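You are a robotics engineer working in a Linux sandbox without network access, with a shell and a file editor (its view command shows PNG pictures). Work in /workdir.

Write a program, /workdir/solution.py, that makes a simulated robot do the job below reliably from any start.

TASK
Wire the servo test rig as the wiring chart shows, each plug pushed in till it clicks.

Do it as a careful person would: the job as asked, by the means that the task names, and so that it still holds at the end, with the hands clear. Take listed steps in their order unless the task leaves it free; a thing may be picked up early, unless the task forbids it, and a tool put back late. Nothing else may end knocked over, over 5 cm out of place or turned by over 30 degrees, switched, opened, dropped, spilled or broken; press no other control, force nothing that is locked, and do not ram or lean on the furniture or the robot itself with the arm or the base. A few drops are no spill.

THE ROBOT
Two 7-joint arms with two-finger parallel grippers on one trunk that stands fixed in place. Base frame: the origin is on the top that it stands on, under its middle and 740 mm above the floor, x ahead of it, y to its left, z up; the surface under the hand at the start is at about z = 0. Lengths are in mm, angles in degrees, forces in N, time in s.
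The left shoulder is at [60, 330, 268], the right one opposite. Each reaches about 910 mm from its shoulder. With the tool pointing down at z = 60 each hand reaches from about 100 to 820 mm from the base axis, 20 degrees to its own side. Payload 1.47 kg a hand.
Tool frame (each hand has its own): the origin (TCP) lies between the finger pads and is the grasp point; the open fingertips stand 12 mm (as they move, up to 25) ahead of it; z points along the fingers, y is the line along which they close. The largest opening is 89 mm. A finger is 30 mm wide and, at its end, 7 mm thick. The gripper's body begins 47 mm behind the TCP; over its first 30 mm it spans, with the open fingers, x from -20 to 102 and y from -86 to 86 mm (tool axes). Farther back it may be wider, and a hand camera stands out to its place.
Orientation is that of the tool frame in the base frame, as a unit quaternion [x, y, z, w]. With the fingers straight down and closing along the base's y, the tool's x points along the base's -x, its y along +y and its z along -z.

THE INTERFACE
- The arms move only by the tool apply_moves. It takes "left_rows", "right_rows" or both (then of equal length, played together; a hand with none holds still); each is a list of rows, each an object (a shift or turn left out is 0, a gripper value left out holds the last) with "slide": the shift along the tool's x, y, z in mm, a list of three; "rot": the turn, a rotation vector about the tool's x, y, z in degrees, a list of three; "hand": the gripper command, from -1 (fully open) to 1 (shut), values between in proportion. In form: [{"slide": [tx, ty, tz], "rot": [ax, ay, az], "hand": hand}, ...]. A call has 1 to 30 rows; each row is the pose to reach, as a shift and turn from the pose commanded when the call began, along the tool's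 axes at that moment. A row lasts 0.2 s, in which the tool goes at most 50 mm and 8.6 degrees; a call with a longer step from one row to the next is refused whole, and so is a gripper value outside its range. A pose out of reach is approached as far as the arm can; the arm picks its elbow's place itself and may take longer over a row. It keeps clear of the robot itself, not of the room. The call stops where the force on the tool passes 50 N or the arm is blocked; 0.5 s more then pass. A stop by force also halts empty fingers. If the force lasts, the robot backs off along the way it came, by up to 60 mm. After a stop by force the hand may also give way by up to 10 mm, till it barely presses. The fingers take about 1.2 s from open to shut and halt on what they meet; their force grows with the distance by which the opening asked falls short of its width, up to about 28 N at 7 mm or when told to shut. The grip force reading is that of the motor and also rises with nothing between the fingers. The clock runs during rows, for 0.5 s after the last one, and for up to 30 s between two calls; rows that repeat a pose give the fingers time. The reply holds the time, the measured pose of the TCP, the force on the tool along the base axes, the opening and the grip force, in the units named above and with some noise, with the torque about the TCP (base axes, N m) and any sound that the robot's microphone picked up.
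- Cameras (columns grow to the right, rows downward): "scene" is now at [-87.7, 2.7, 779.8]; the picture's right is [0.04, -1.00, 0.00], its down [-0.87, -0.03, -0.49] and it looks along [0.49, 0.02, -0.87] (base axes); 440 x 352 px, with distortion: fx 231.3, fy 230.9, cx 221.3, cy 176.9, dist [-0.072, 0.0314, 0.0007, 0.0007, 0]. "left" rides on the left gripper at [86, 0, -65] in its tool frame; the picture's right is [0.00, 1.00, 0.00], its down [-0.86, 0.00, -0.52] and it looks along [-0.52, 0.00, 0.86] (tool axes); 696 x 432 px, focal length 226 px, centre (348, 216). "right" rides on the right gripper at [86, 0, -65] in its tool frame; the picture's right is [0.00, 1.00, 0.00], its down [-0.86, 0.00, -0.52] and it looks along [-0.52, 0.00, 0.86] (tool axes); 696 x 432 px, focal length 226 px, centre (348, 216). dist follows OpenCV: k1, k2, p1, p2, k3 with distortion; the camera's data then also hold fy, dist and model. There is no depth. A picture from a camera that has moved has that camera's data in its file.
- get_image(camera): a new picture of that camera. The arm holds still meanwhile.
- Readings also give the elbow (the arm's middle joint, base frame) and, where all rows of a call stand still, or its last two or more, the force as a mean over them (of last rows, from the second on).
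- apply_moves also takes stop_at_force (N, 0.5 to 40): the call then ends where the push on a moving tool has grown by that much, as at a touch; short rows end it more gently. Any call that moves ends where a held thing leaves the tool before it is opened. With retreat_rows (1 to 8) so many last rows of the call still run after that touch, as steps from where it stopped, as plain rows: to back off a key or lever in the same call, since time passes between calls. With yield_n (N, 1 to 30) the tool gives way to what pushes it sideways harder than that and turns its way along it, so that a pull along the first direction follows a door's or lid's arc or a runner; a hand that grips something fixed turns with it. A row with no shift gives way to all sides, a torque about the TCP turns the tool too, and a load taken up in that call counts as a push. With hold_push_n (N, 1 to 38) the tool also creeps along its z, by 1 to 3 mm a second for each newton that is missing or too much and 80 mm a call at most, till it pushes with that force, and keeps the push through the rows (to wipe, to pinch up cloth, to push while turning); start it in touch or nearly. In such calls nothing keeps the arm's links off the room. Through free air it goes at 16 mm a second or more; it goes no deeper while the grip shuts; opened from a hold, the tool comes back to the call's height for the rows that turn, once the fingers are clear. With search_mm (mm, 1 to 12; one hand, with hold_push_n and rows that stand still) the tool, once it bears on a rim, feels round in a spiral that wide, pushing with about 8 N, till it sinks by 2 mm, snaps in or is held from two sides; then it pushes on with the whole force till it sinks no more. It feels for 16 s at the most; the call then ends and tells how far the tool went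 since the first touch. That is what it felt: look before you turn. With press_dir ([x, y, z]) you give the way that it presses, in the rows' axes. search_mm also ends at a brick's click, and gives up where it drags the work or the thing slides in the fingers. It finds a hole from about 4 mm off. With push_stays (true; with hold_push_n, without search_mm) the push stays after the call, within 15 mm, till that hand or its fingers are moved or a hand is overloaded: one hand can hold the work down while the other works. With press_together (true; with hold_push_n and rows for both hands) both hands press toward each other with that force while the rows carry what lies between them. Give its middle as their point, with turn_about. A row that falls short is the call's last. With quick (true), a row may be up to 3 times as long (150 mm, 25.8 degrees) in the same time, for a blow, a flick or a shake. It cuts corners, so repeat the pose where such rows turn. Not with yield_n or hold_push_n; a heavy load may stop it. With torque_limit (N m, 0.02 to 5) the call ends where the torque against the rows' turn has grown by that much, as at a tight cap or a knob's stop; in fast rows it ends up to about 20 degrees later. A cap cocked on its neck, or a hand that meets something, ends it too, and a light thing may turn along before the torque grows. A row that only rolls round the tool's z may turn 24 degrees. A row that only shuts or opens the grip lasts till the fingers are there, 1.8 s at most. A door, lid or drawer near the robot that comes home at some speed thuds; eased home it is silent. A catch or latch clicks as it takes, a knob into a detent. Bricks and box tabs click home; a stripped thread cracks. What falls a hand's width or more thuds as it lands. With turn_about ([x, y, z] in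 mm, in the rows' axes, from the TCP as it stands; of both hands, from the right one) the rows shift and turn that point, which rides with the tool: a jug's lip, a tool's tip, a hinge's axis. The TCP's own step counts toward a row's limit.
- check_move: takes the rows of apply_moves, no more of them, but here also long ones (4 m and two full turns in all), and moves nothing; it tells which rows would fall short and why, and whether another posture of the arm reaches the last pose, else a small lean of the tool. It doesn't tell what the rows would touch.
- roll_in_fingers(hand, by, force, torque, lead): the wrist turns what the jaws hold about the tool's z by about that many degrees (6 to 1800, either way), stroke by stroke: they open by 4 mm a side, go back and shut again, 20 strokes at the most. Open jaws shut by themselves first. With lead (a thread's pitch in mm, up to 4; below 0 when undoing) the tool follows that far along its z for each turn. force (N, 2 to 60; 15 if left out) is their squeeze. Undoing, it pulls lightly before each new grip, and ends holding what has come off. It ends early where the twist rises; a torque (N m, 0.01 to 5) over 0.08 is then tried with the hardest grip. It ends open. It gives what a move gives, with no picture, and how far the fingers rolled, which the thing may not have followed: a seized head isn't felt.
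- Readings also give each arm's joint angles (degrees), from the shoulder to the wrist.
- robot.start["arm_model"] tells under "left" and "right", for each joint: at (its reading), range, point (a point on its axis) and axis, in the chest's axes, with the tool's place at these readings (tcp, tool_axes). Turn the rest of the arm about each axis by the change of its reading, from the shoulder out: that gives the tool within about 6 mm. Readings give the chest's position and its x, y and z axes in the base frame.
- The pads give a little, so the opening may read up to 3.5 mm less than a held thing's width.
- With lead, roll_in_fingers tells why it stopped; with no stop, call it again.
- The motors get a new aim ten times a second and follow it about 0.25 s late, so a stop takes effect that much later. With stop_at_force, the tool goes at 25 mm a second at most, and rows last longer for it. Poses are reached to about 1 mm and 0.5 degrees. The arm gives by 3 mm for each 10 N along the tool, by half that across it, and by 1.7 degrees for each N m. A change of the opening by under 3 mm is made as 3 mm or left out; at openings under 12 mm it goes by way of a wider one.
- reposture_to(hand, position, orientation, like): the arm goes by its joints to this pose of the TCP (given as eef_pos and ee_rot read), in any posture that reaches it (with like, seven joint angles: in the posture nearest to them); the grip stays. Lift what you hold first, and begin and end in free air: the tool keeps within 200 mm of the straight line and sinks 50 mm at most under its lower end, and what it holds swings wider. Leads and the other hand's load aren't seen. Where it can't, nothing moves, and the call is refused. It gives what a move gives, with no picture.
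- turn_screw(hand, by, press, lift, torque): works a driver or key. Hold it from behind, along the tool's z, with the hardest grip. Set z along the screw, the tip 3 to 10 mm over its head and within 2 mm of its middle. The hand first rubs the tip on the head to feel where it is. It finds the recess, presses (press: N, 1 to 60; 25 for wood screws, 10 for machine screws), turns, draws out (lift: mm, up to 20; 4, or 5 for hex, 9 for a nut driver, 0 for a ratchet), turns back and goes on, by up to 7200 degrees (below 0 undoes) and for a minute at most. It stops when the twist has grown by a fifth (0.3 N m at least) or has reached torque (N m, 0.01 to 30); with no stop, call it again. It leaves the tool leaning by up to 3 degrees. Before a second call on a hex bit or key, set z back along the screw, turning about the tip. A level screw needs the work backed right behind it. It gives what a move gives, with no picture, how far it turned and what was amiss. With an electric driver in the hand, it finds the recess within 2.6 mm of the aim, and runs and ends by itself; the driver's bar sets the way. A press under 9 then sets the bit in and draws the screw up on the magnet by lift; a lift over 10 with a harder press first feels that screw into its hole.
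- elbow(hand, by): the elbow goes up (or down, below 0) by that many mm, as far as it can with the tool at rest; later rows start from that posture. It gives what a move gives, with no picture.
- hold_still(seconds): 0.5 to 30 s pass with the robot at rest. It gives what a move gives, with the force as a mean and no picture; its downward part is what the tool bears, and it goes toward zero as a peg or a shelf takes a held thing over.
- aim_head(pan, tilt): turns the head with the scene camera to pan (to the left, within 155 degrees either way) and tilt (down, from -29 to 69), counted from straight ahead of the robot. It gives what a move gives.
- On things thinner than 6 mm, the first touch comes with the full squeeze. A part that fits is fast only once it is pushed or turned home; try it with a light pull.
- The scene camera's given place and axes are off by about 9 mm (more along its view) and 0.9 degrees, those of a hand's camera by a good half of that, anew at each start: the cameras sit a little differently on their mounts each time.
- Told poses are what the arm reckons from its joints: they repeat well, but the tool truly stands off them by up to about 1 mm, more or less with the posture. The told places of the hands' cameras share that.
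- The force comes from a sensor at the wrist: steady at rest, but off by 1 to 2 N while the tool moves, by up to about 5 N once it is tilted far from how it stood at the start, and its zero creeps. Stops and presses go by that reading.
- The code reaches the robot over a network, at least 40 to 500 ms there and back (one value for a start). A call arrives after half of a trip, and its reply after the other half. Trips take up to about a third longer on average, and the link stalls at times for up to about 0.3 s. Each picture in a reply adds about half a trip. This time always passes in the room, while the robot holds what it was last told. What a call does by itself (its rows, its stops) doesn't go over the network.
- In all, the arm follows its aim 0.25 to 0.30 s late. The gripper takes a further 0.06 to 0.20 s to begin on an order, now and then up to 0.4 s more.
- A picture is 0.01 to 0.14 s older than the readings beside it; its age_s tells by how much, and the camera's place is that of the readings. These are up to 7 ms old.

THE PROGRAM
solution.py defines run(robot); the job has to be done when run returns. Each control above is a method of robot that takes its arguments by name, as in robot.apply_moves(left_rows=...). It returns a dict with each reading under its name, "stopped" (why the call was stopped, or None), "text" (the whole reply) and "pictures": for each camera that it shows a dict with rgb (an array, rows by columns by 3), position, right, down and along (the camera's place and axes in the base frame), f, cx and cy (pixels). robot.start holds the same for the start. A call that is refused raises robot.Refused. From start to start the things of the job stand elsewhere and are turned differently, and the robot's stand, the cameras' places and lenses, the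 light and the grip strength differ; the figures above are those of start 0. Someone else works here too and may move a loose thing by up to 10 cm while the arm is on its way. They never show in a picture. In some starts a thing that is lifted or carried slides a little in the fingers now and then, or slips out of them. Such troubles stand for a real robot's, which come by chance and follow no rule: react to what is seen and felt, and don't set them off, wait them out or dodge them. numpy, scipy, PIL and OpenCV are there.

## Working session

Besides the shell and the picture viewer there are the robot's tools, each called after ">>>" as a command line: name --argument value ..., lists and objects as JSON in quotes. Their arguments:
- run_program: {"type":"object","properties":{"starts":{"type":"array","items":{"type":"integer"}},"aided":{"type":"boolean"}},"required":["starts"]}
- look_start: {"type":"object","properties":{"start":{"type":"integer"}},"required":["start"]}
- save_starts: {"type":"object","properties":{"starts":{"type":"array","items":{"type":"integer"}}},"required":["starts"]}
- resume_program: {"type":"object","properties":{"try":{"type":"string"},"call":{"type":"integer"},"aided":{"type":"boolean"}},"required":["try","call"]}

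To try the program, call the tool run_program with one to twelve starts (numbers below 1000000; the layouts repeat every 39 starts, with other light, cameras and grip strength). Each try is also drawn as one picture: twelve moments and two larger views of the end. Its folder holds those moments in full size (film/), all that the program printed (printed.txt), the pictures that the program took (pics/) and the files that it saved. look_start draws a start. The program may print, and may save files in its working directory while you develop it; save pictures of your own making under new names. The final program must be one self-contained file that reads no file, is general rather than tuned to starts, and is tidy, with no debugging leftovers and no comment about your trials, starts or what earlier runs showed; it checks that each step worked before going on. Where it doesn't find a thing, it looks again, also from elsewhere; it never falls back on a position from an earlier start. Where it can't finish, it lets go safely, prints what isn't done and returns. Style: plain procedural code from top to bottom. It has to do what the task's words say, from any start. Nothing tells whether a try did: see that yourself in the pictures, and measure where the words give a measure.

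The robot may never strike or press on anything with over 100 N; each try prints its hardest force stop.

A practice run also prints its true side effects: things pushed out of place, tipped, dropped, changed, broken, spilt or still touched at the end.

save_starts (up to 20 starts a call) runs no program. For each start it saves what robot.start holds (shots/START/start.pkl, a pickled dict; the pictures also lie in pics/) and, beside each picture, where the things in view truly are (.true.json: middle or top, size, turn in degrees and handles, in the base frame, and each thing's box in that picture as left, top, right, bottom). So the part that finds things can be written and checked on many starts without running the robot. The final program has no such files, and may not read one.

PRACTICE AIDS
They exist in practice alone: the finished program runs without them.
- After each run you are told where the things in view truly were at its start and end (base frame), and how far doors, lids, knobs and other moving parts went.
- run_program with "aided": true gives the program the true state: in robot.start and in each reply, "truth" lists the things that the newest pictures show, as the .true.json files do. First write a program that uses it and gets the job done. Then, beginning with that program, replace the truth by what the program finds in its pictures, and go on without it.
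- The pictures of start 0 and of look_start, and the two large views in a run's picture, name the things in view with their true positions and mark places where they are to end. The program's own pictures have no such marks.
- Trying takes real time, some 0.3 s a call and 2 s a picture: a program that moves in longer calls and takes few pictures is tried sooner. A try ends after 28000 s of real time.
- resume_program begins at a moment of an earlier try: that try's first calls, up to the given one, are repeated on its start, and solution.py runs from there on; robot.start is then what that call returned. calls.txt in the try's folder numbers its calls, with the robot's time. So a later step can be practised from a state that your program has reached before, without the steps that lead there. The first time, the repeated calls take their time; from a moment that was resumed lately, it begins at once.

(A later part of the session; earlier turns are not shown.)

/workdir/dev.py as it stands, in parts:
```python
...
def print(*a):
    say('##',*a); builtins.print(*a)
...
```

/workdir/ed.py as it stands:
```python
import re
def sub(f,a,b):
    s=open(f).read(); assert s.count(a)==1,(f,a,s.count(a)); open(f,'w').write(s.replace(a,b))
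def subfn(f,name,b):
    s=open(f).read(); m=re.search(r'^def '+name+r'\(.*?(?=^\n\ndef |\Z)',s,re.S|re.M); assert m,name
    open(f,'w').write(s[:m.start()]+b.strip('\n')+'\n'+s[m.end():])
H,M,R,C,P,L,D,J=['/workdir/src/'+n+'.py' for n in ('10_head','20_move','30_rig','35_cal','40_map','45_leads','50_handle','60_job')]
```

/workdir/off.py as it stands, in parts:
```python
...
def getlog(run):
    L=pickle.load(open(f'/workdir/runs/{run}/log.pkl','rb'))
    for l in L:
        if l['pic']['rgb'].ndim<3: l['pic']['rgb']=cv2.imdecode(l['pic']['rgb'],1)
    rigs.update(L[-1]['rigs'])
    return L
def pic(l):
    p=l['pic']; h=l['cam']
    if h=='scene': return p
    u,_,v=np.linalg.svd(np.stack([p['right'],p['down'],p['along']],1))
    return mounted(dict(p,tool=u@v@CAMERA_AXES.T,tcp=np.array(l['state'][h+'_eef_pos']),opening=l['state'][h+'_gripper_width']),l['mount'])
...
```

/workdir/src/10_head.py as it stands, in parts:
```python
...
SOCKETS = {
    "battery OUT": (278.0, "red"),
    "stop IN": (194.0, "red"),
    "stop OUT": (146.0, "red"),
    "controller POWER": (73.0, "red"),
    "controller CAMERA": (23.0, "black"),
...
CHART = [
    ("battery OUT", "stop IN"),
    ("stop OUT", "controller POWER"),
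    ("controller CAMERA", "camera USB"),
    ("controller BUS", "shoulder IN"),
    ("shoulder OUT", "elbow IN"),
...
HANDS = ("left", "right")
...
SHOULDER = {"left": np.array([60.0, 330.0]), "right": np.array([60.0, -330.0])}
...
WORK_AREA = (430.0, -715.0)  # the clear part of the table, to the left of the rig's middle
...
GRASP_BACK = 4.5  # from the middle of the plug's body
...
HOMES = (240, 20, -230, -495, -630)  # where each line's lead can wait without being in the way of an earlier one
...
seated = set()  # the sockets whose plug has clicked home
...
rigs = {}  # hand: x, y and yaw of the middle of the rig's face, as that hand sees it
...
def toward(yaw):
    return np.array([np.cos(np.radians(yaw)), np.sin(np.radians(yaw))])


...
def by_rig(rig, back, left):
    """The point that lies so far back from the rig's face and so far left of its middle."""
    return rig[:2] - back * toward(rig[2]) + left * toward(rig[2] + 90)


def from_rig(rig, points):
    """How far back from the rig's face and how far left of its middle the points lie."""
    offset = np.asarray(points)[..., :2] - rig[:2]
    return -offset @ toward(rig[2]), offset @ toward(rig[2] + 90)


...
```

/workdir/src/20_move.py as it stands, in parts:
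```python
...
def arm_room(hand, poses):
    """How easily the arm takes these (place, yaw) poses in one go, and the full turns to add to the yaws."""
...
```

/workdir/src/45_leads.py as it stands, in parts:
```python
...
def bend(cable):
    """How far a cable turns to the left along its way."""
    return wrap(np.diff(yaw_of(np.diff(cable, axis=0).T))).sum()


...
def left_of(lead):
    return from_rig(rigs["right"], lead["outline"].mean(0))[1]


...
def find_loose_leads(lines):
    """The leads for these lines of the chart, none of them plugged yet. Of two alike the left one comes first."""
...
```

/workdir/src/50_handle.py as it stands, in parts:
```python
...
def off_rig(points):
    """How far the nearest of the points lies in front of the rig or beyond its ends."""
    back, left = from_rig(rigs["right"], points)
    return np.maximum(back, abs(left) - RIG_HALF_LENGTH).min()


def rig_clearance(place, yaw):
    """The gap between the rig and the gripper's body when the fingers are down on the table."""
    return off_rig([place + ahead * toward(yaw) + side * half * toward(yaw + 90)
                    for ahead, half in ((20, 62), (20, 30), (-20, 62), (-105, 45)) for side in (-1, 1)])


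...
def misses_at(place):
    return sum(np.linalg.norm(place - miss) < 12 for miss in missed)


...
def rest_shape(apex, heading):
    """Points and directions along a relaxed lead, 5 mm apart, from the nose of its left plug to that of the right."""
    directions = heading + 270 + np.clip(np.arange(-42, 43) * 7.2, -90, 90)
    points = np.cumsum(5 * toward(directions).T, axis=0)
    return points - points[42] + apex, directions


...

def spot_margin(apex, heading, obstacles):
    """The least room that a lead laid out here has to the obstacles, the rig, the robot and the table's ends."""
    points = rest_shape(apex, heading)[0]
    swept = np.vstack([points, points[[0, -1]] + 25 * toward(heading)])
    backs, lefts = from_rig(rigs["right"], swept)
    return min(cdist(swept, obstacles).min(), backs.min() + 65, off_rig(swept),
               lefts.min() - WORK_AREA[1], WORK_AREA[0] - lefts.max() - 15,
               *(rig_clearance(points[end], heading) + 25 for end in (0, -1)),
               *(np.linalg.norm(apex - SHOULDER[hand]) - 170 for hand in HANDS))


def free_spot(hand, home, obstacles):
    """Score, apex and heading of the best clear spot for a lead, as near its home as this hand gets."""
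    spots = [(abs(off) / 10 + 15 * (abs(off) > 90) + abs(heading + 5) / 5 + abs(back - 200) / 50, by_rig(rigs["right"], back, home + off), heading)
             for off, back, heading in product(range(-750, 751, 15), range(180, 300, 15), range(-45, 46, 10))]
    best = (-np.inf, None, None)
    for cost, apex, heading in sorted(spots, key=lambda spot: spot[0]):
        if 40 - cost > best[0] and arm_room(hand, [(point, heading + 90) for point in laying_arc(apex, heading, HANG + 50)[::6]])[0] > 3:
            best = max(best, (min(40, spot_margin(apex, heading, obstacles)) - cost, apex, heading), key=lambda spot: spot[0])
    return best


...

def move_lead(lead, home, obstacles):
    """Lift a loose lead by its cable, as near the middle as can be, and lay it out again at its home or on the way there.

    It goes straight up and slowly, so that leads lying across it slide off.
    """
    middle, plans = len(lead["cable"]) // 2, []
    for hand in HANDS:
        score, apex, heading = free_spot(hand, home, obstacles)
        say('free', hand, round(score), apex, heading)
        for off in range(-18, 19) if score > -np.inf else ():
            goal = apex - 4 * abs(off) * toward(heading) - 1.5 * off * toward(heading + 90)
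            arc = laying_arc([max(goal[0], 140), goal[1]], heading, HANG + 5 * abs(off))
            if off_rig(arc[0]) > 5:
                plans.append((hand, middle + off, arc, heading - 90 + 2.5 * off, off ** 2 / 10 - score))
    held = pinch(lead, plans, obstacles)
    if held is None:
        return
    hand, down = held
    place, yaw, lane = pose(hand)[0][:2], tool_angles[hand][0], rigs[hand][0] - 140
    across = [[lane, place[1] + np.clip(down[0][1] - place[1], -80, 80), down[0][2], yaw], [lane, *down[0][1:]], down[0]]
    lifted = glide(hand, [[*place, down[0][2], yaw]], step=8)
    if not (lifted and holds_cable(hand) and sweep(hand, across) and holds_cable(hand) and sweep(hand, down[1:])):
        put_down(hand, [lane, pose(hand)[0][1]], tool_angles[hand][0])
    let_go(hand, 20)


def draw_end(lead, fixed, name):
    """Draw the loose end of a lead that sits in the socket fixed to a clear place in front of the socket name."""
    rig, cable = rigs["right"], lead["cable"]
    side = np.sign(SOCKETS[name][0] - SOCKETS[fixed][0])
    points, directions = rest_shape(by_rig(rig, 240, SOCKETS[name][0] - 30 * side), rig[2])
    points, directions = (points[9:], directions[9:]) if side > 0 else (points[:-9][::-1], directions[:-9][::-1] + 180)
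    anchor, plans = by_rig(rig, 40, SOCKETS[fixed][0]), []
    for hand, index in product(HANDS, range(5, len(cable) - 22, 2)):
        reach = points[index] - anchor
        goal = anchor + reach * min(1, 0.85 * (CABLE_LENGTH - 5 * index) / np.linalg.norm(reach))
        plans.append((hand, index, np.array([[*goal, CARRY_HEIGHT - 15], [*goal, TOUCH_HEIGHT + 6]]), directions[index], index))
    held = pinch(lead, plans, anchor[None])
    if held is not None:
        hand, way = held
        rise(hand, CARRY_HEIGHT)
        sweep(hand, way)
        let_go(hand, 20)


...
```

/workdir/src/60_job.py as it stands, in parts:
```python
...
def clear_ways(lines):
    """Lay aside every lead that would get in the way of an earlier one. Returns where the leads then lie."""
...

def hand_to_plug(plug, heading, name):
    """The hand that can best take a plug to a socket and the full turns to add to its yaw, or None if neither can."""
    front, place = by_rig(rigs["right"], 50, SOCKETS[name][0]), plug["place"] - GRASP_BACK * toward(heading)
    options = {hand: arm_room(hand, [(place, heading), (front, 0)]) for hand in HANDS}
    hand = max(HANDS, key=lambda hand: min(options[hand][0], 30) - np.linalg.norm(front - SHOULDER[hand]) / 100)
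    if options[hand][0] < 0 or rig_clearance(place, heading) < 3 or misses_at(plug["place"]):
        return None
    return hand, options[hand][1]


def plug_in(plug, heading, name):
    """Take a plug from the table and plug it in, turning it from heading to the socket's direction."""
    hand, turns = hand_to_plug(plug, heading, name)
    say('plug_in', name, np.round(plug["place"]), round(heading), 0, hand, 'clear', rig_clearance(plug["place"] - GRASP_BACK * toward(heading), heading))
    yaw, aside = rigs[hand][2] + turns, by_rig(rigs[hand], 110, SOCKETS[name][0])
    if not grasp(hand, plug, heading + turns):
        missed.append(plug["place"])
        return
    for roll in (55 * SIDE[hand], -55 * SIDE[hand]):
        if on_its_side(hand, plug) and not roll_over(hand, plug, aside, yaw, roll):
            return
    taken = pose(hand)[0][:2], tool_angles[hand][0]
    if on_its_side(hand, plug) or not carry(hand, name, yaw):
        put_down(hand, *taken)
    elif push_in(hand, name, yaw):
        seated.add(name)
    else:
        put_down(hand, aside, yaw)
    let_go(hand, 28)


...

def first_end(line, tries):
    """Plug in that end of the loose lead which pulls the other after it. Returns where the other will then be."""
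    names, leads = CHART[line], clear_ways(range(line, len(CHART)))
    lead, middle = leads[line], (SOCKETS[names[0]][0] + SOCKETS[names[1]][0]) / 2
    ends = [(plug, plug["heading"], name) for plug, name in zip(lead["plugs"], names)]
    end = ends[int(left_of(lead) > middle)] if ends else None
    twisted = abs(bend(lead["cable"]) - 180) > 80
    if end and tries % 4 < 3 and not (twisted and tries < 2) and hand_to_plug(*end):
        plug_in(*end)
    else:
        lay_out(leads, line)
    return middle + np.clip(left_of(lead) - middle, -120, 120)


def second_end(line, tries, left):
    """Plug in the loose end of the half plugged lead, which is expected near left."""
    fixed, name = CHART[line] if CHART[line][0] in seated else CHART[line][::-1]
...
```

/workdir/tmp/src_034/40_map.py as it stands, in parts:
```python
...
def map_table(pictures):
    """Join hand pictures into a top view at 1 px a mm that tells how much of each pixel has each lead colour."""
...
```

```bash
cd /workdir && cat > tmp/e7.py <<'E'
exec(open('ed.py').read())
subfn(D,'spot_margin','''
def plugging_room(place, heading, name):
    """For the hand that can best take a plug from here to a socket: its room, the hand and the turns to add to its yaw."""
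    front, place = by_rig(rigs["right"], 50, SOCKETS[name][0]), place - GRASP_BACK * toward(heading)
    options = {hand: arm_room(hand, [(place, heading), (front, 0)]) for hand in HANDS}
    hand = max(HANDS, key=lambda hand: min(options[hand][0], 30) - np.linalg.norm(front - SHOULDER[hand]) / 100)
    return min(options[hand][0], rig_clearance(place, heading) - 3), hand, options[hand][1]


def leading_end(left, names):
    """Which end of a lead lying so far left pulls the other after it on the way to its socket: 0 is the left one."""
    return int(left > np.mean([SOCKETS[name][0] for name in names]))


def spot_margin(apex, heading, obstacles, names):
    """The least room that a lead laid out here has to the obstacles, the rig, the robot and the table's ends.

    If it is to go into the named sockets next, the room that the arm has for that counts too.
    """
    points = rest_shape(apex, heading)[0]
    swept = np.vstack([points, points[[0, -1]] + 25 * toward(heading)])
    backs, lefts = from_rig(rigs["right"], swept)
    margins = [cdist(swept, obstacles).min(), off_rig(swept), backs.min() + 65, lefts.min() - WORK_AREA[1], WORK_AREA[0] - lefts.max() - 15]
    margins += [rig_clearance(points[end], heading) + 25 for end in (0, -1)]
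    margins += [np.linalg.norm(apex - SHOULDER[hand]) - 170 for hand in HANDS]
    if names:
        end = leading_end(lefts.mean(), names)
        margins.append(2 * plugging_room(points[-end] - 25 * toward(heading), heading, names[end])[0])
    return min(margins)
''')
sub(D,'def free_spot(hand, home, obstacles):','def free_spot(hand, home, obstacles, names):')
sub(D,'spot_margin(apex, heading, obstacles))','spot_margin(apex, heading, obstacles, names))')
sub(D,'def move_lead(lead, home, obstacles):','def move_lead(lead, home, obstacles, names):')
sub(D,'free_spot(hand, home, obstacles)\n','free_spot(hand, home, obstacles, names)\n')
subfn(J,'lay_out','''
def lay_out(leads, line, shift=0, names=()):
    others = [lead["outline"] for other, lead in leads.items() if other != line]
    loops = [by_rig(rigs["right"], back, SOCKETS[name][0]) for name in seated for back in range(40, 190, 10)]
    move_lead(leads[line], HOMES[line] + shift, np.vstack([*others, *loops, *SHOULDER.values()]), names)
''')
subfn(J,'hand_to_plug','''
def can_plug(plug, heading, name):
    return plugging_room(plug["place"], heading, name)[0] > 0 and not misses_at(plug["place"])
''')
sub(J,'hand, turns = hand_to_plug(plug, heading, name)','_, hand, turns = plugging_room(plug["place"], heading, name)')
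subfn(J,'first_end','''
def first_end(line, tries):
    """Plug in one end of the loose lead, or lay the lead out for that. Returns where the other end will then be."""
    names, leads = CHART[line], clear_ways(range(line, len(CHART)))
    lead, middle = leads[line], (SOCKETS[names[0]][0] + SOCKETS[names[1]][0]) / 2
    ends = [(plug, plug["heading"], name) for plug, name in zip(lead["plugs"], names)]
    if leading_end(left_of(lead), names):
        ends.reverse()
    ends = [end for end in ends[:1 if tries < 4 else 2] if can_plug(*end)]
    twisted = abs(bend(lead["cable"]) - 180) > 80
    if ends and tries % 4 < 3 and not (twisted and tries < 2):
        plug_in(*ends[0])
    else:
        lay_out(leads, line, (0, 0, 120, -100)[tries % 4], names)
    return middle + np.clip(left_of(lead) - middle, -120, 120)
''')
sub(J,'hand_to_plug(*end)','can_plug(*end)')
sub(J,'draw_end(lead, fixed, name)','draw_end(lead, fixed, name, (240, 275, 215)[tries % 3])')
sub(D,'def draw_end(lead, fixed, name):','def draw_end(lead, fixed, name, back):')
sub(D,'rest_shape(by_rig(rig, 240, SOCKETS','rest_shape(by_rig(rig, back, SOCKETS')
E
python3 tmp/e7.py; cat > tmp/p2.py <<'E'
exec(open('/workdir/off.py').read())
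travel=lambda *a:False
for a in sys.argv[1:]:
    r,i,line=a.split(':'); L=getlog(r); i=int(i); line=int(line)
    t=map_table([pic(l) for l in L[i:i+6]])
    survey=lambda shift:t
    say=lambda *a:None
    seated.clear(); seated.update(n for l in CHART[:line] for n in l)
    leads=find_loose_leads(range(line,5))
    for shift in (0,120,-100):
        n=[0]
        def say(*a):
            n[0]+=1
            if n[0]<4: print('  ',*a)
        print(a,shift); t0=time.time(); lay_out(leads,line,shift,CHART[line]); print(time.time()-t0)
E
python3 tmp/p2.py 039_start1107:93:3 039_start1107:53:1 038_start1099:101:4
```

```text
039_start1107:93:3 0
   free left -47 [202.1 -80.1] -5
   free right 30 [ 232.2 -470.1] 5
   pinch yellow 45 right 0 [ 169. -531.] -66 [ 232. -470.] -85
3.207969903945923
039_start1107:93:3 120
   free left -35 [202.1 -80.1] -5
   free right 36 [ 247.2 -425.1] -25
   pinch yellow 51 right 0 [ 169. -531.] -66 [ 247. -425.] -115
2.573503017425537
039_start1107:93:3 -100
   free left -48 [ 202.1 -150.1] 5
   free right 6 [ 232.2 -465.1] -5
   pinch yellow 21 right 0 [ 169. -531.] -66 [ 232. -465.] -95
3.8282887935638428
039_start1107:53:1 0
   free left 39 [187.1 -30.1] -5
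   free right 39 [187.1 -30.1] -5
   pinch red 54 left 0 [177.  95.] 202 [187. -30.] 265
0.3186819553375244
039_start1107:53:1 120
   free left 36 [187.1  59.9] -5
   free right 36 [187.1  59.9] -5
   pinch red 51 left 0 [177.  95.] 202 [187.  60.] 265
0.43088865280151367
039_start1107:53:1 -100
   free left 33 [187.1 -70.1] -5
   free right 33 [187.1 -70.1] -5
   pinch red 48 left 0 [177.  95.] 202 [187. -70.] 265
0.6275267601013184
038_start1099:101:4 0
   free left -41 [ 203.  -144.8] 5
   free right 34 [ 248.1 -519.8] -5
   pinch yellow 49 right 0 [ 233. -191.] -134 [ 248. -520.] -95
2.3365108966827393
038_start1099:101:4 120
   free left -29 [ 203.  -144.8] 5
   free right 40 [ 248.1 -459.8] -5
   pinch yellow 55 right 0 [ 233. -191.] -134 [ 248. -460.] -95
1.846808671951294
038_start1099:101:4 -100
   free left -49 [ 203.  -139.8] 5
   free right 10 [ 248.1 -589.8] -5
   pinch yellow 25 right 0 [ 233. -191.] -134 [ 248. -590.] -95
3.2107484340667725
```

```bash
cd /workdir && ./mk.sh && wc -l solution.py src/*.py && python3 -c "import ast;ast.parse(open('solution.py').read())" && cat mk.sh && cat src/60_job.py
```

```text
  1173 solution.py
   162 src/10_head.py
   148 src/20_move.py
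    82 src/30_rig.py
    24 src/35_cal.py
    62 src/40_map.py
   239 src/45_leads.py
   278 src/50_handle.py
   139 src/60_job.py
  2307 total
#!/bin/bash
cd /workdir; cat src/*.py $1 dev.py > solution.py; python3 -m py_compile solution.py
# ---------------------------------------------------------------- the job


def in_the_way(leads, line):
    """Whether this line's lead lies where the loop of an earlier line goes, or between such a lead and its sockets."""
    back, left = from_rig(rigs["right"], leads[line]["outline"])
    return (any(((back < 180) & (left > SOCKETS[second][0] - 25)).any() for _, second in CHART[:line])
            or any(left_of(leads[line]) > left_of(other) for earlier, other in leads.items() if earlier < line))


def lay_out(leads, line, shift=0, names=()):
    others = [lead["outline"] for other, lead in leads.items() if other != line]
    loops = [by_rig(rigs["right"], back, SOCKETS[name][0]) for name in seated for back in range(40, 190, 10)]
    move_lead(leads[line], HOMES[line] + shift, np.vstack([*others, *loops, *SHOULDER.values()]), names)


def clear_ways(lines):
    """Lay aside every lead that would get in the way of an earlier one. Returns where the leads then lie."""
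    leads = find_loose_leads(lines)
    while blocking := [line for line in leads if laid_aside.count(line) < 7 and in_the_way(leads, line)]:
        lay_out(leads, blocking[-1])
        laid_aside.append(blocking[-1])
        leads = find_loose_leads(lines)
    return leads


def can_plug(plug, heading, name):
    return plugging_room(plug["place"], heading, name)[0] > 0 and not misses_at(plug["place"])


def plug_in(plug, heading, name):
    """Take a plug from the table and plug it in, turning it from heading to the socket's direction."""
    _, hand, turns = plugging_room(plug["place"], heading, name)
    say('plug_in', name, np.round(plug["place"]), round(heading), 0, hand, 'clear', rig_clearance(plug["place"] - GRASP_BACK * toward(heading), heading))
    yaw, aside = rigs[hand][2] + turns, by_rig(rigs[hand], 110, SOCKETS[name][0])
    if not grasp(hand, plug, heading + turns):
        missed.append(plug["place"])
        return
    for roll in (55 * SIDE[hand], -55 * SIDE[hand]):
        if on_its_side(hand, plug) and not roll_over(hand, plug, aside, yaw, roll):
            return
    taken = pose(hand)[0][:2], tool_angles[hand][0]
    if on_its_side(hand, plug) or not carry(hand, name, yaw):
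        put_down(hand, *taken)
    elif push_in(hand, name, yaw):
        seated.add(name)
    else:
        put_down(hand, aside, yaw)
    let_go(hand, 28)


def press_again(name, gap):
    """Take a plug where it sits in its socket and push it home."""
    hand = hand_for(SOCKETS[name][0])
    place = by_rig(rigs[hand], gap + PLUG_LENGTH / 2 + GRASP_BACK, SOCKETS[name][0])
    yaw = rigs[hand][2] + arm_room(hand, [(place, 0)])[1]
    if travel(hand, place, TRAVEL_HEIGHT, yaw):
        fingers(hand, 28)
        if lower(hand, place, yaw, GRASP_HEIGHT + SOCKET_HEIGHT - PLUG_HEIGHT / 2) and fingers(hand, 0) > 12:
            if press(hand, yaw) or gap < 2:
                seated.add(name)
        let_go(hand, 28)


def check_line(line):
    """Look at a line's sockets, push home what is not quite in and forget what has come out."""
    for name, gap in plug_gaps(CHART[line]).items():
        if gap is None or gap > 4:
            seated.discard(name)
        if gap is not None and name not in seated:
            press_again(name, gap)


def first_end(line, tries):
    """Plug in one end of the loose lead, or lay the lead out for that. Returns where the other end will then be."""
    names, leads = CHART[line], clear_ways(range(line, len(CHART)))
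    lead, middle = leads[line], (SOCKETS[names[0]][0] + SOCKETS[names[1]][0]) / 2
    ends = [(plug, plug["heading"], name) for plug, name in zip(lead["plugs"], names)]
    if leading_end(left_of(lead), names):
        ends.reverse()
    ends = [end for end in ends[:1 if tries < 4 else 2] if can_plug(*end)]
    twisted = abs(bend(lead["cable"]) - 180) > 80
    if ends and tries % 4 < 3 and not (twisted and tries < 2):
        plug_in(*ends[0])
    else:
        lay_out(leads, line, (0, 0, 120, -100)[tries % 4], names)
    return middle + np.clip(left_of(lead) - middle, -120, 120)


def second_end(line, tries, left):
    """Plug in the loose end of the half plugged lead, which is expected near left."""
    fixed, name = CHART[line] if CHART[line][0] in seated else CHART[line][::-1]
    lead = find_half_plugged(fixed, left)
    outward = 45 * np.sign(SOCKETS[name][0] - SOCKETS[fixed][0])
    end = (lead["plugs"][0], outward + wrap(lead["plugs"][0]["heading"] - outward), name) if lead["plugs"] else None
    if end and tries % 4 < 3 and can_plug(*end):
        plug_in(*end)
    else:
        draw_end(lead, fixed, name, (240, 275, 215)[tries % 3])


def wire(line):
    """Plug both ends of a line's lead in."""
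    names, tries = set(CHART[line]), [0, 0]
    left = np.mean([SOCKETS[name][0] for name in names])
    while (done := len(names & seated)) < 2:
        if tries[done] == 12:
            raise Unfinished("no plug goes into " + " or ".join(sorted(names - seated)))
        if done:
            second_end(line, tries[done], left)
        else:
            left = first_end(line, tries[done])
        tries[done] += 1
        if done or not names & seated:
            check_line(line)


def run(given):
    global robot
    robot = given
    note(robot.start)
    try:
        for hand in HANDS:
            calibrate(hand)
        for _ in range(3):
            for line in range(len(CHART)):
                wire(line)
            for line in reversed(range(len(CHART))):
                check_line(line)
            if len(seated) == len(SOCKETS):
                break
    except (Unfinished, robot.Refused) as reason:
        print("Stopped:", reason)
        for hand in HANDS:
            fingers(hand, 28)
    for hand in HANDS:
        park(hand)
    missing = [name for name in SOCKETS if name not in seated]
    print("Not plugged: " + ", ".join(missing) if missing else "All ten plugs have clicked home.")
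```

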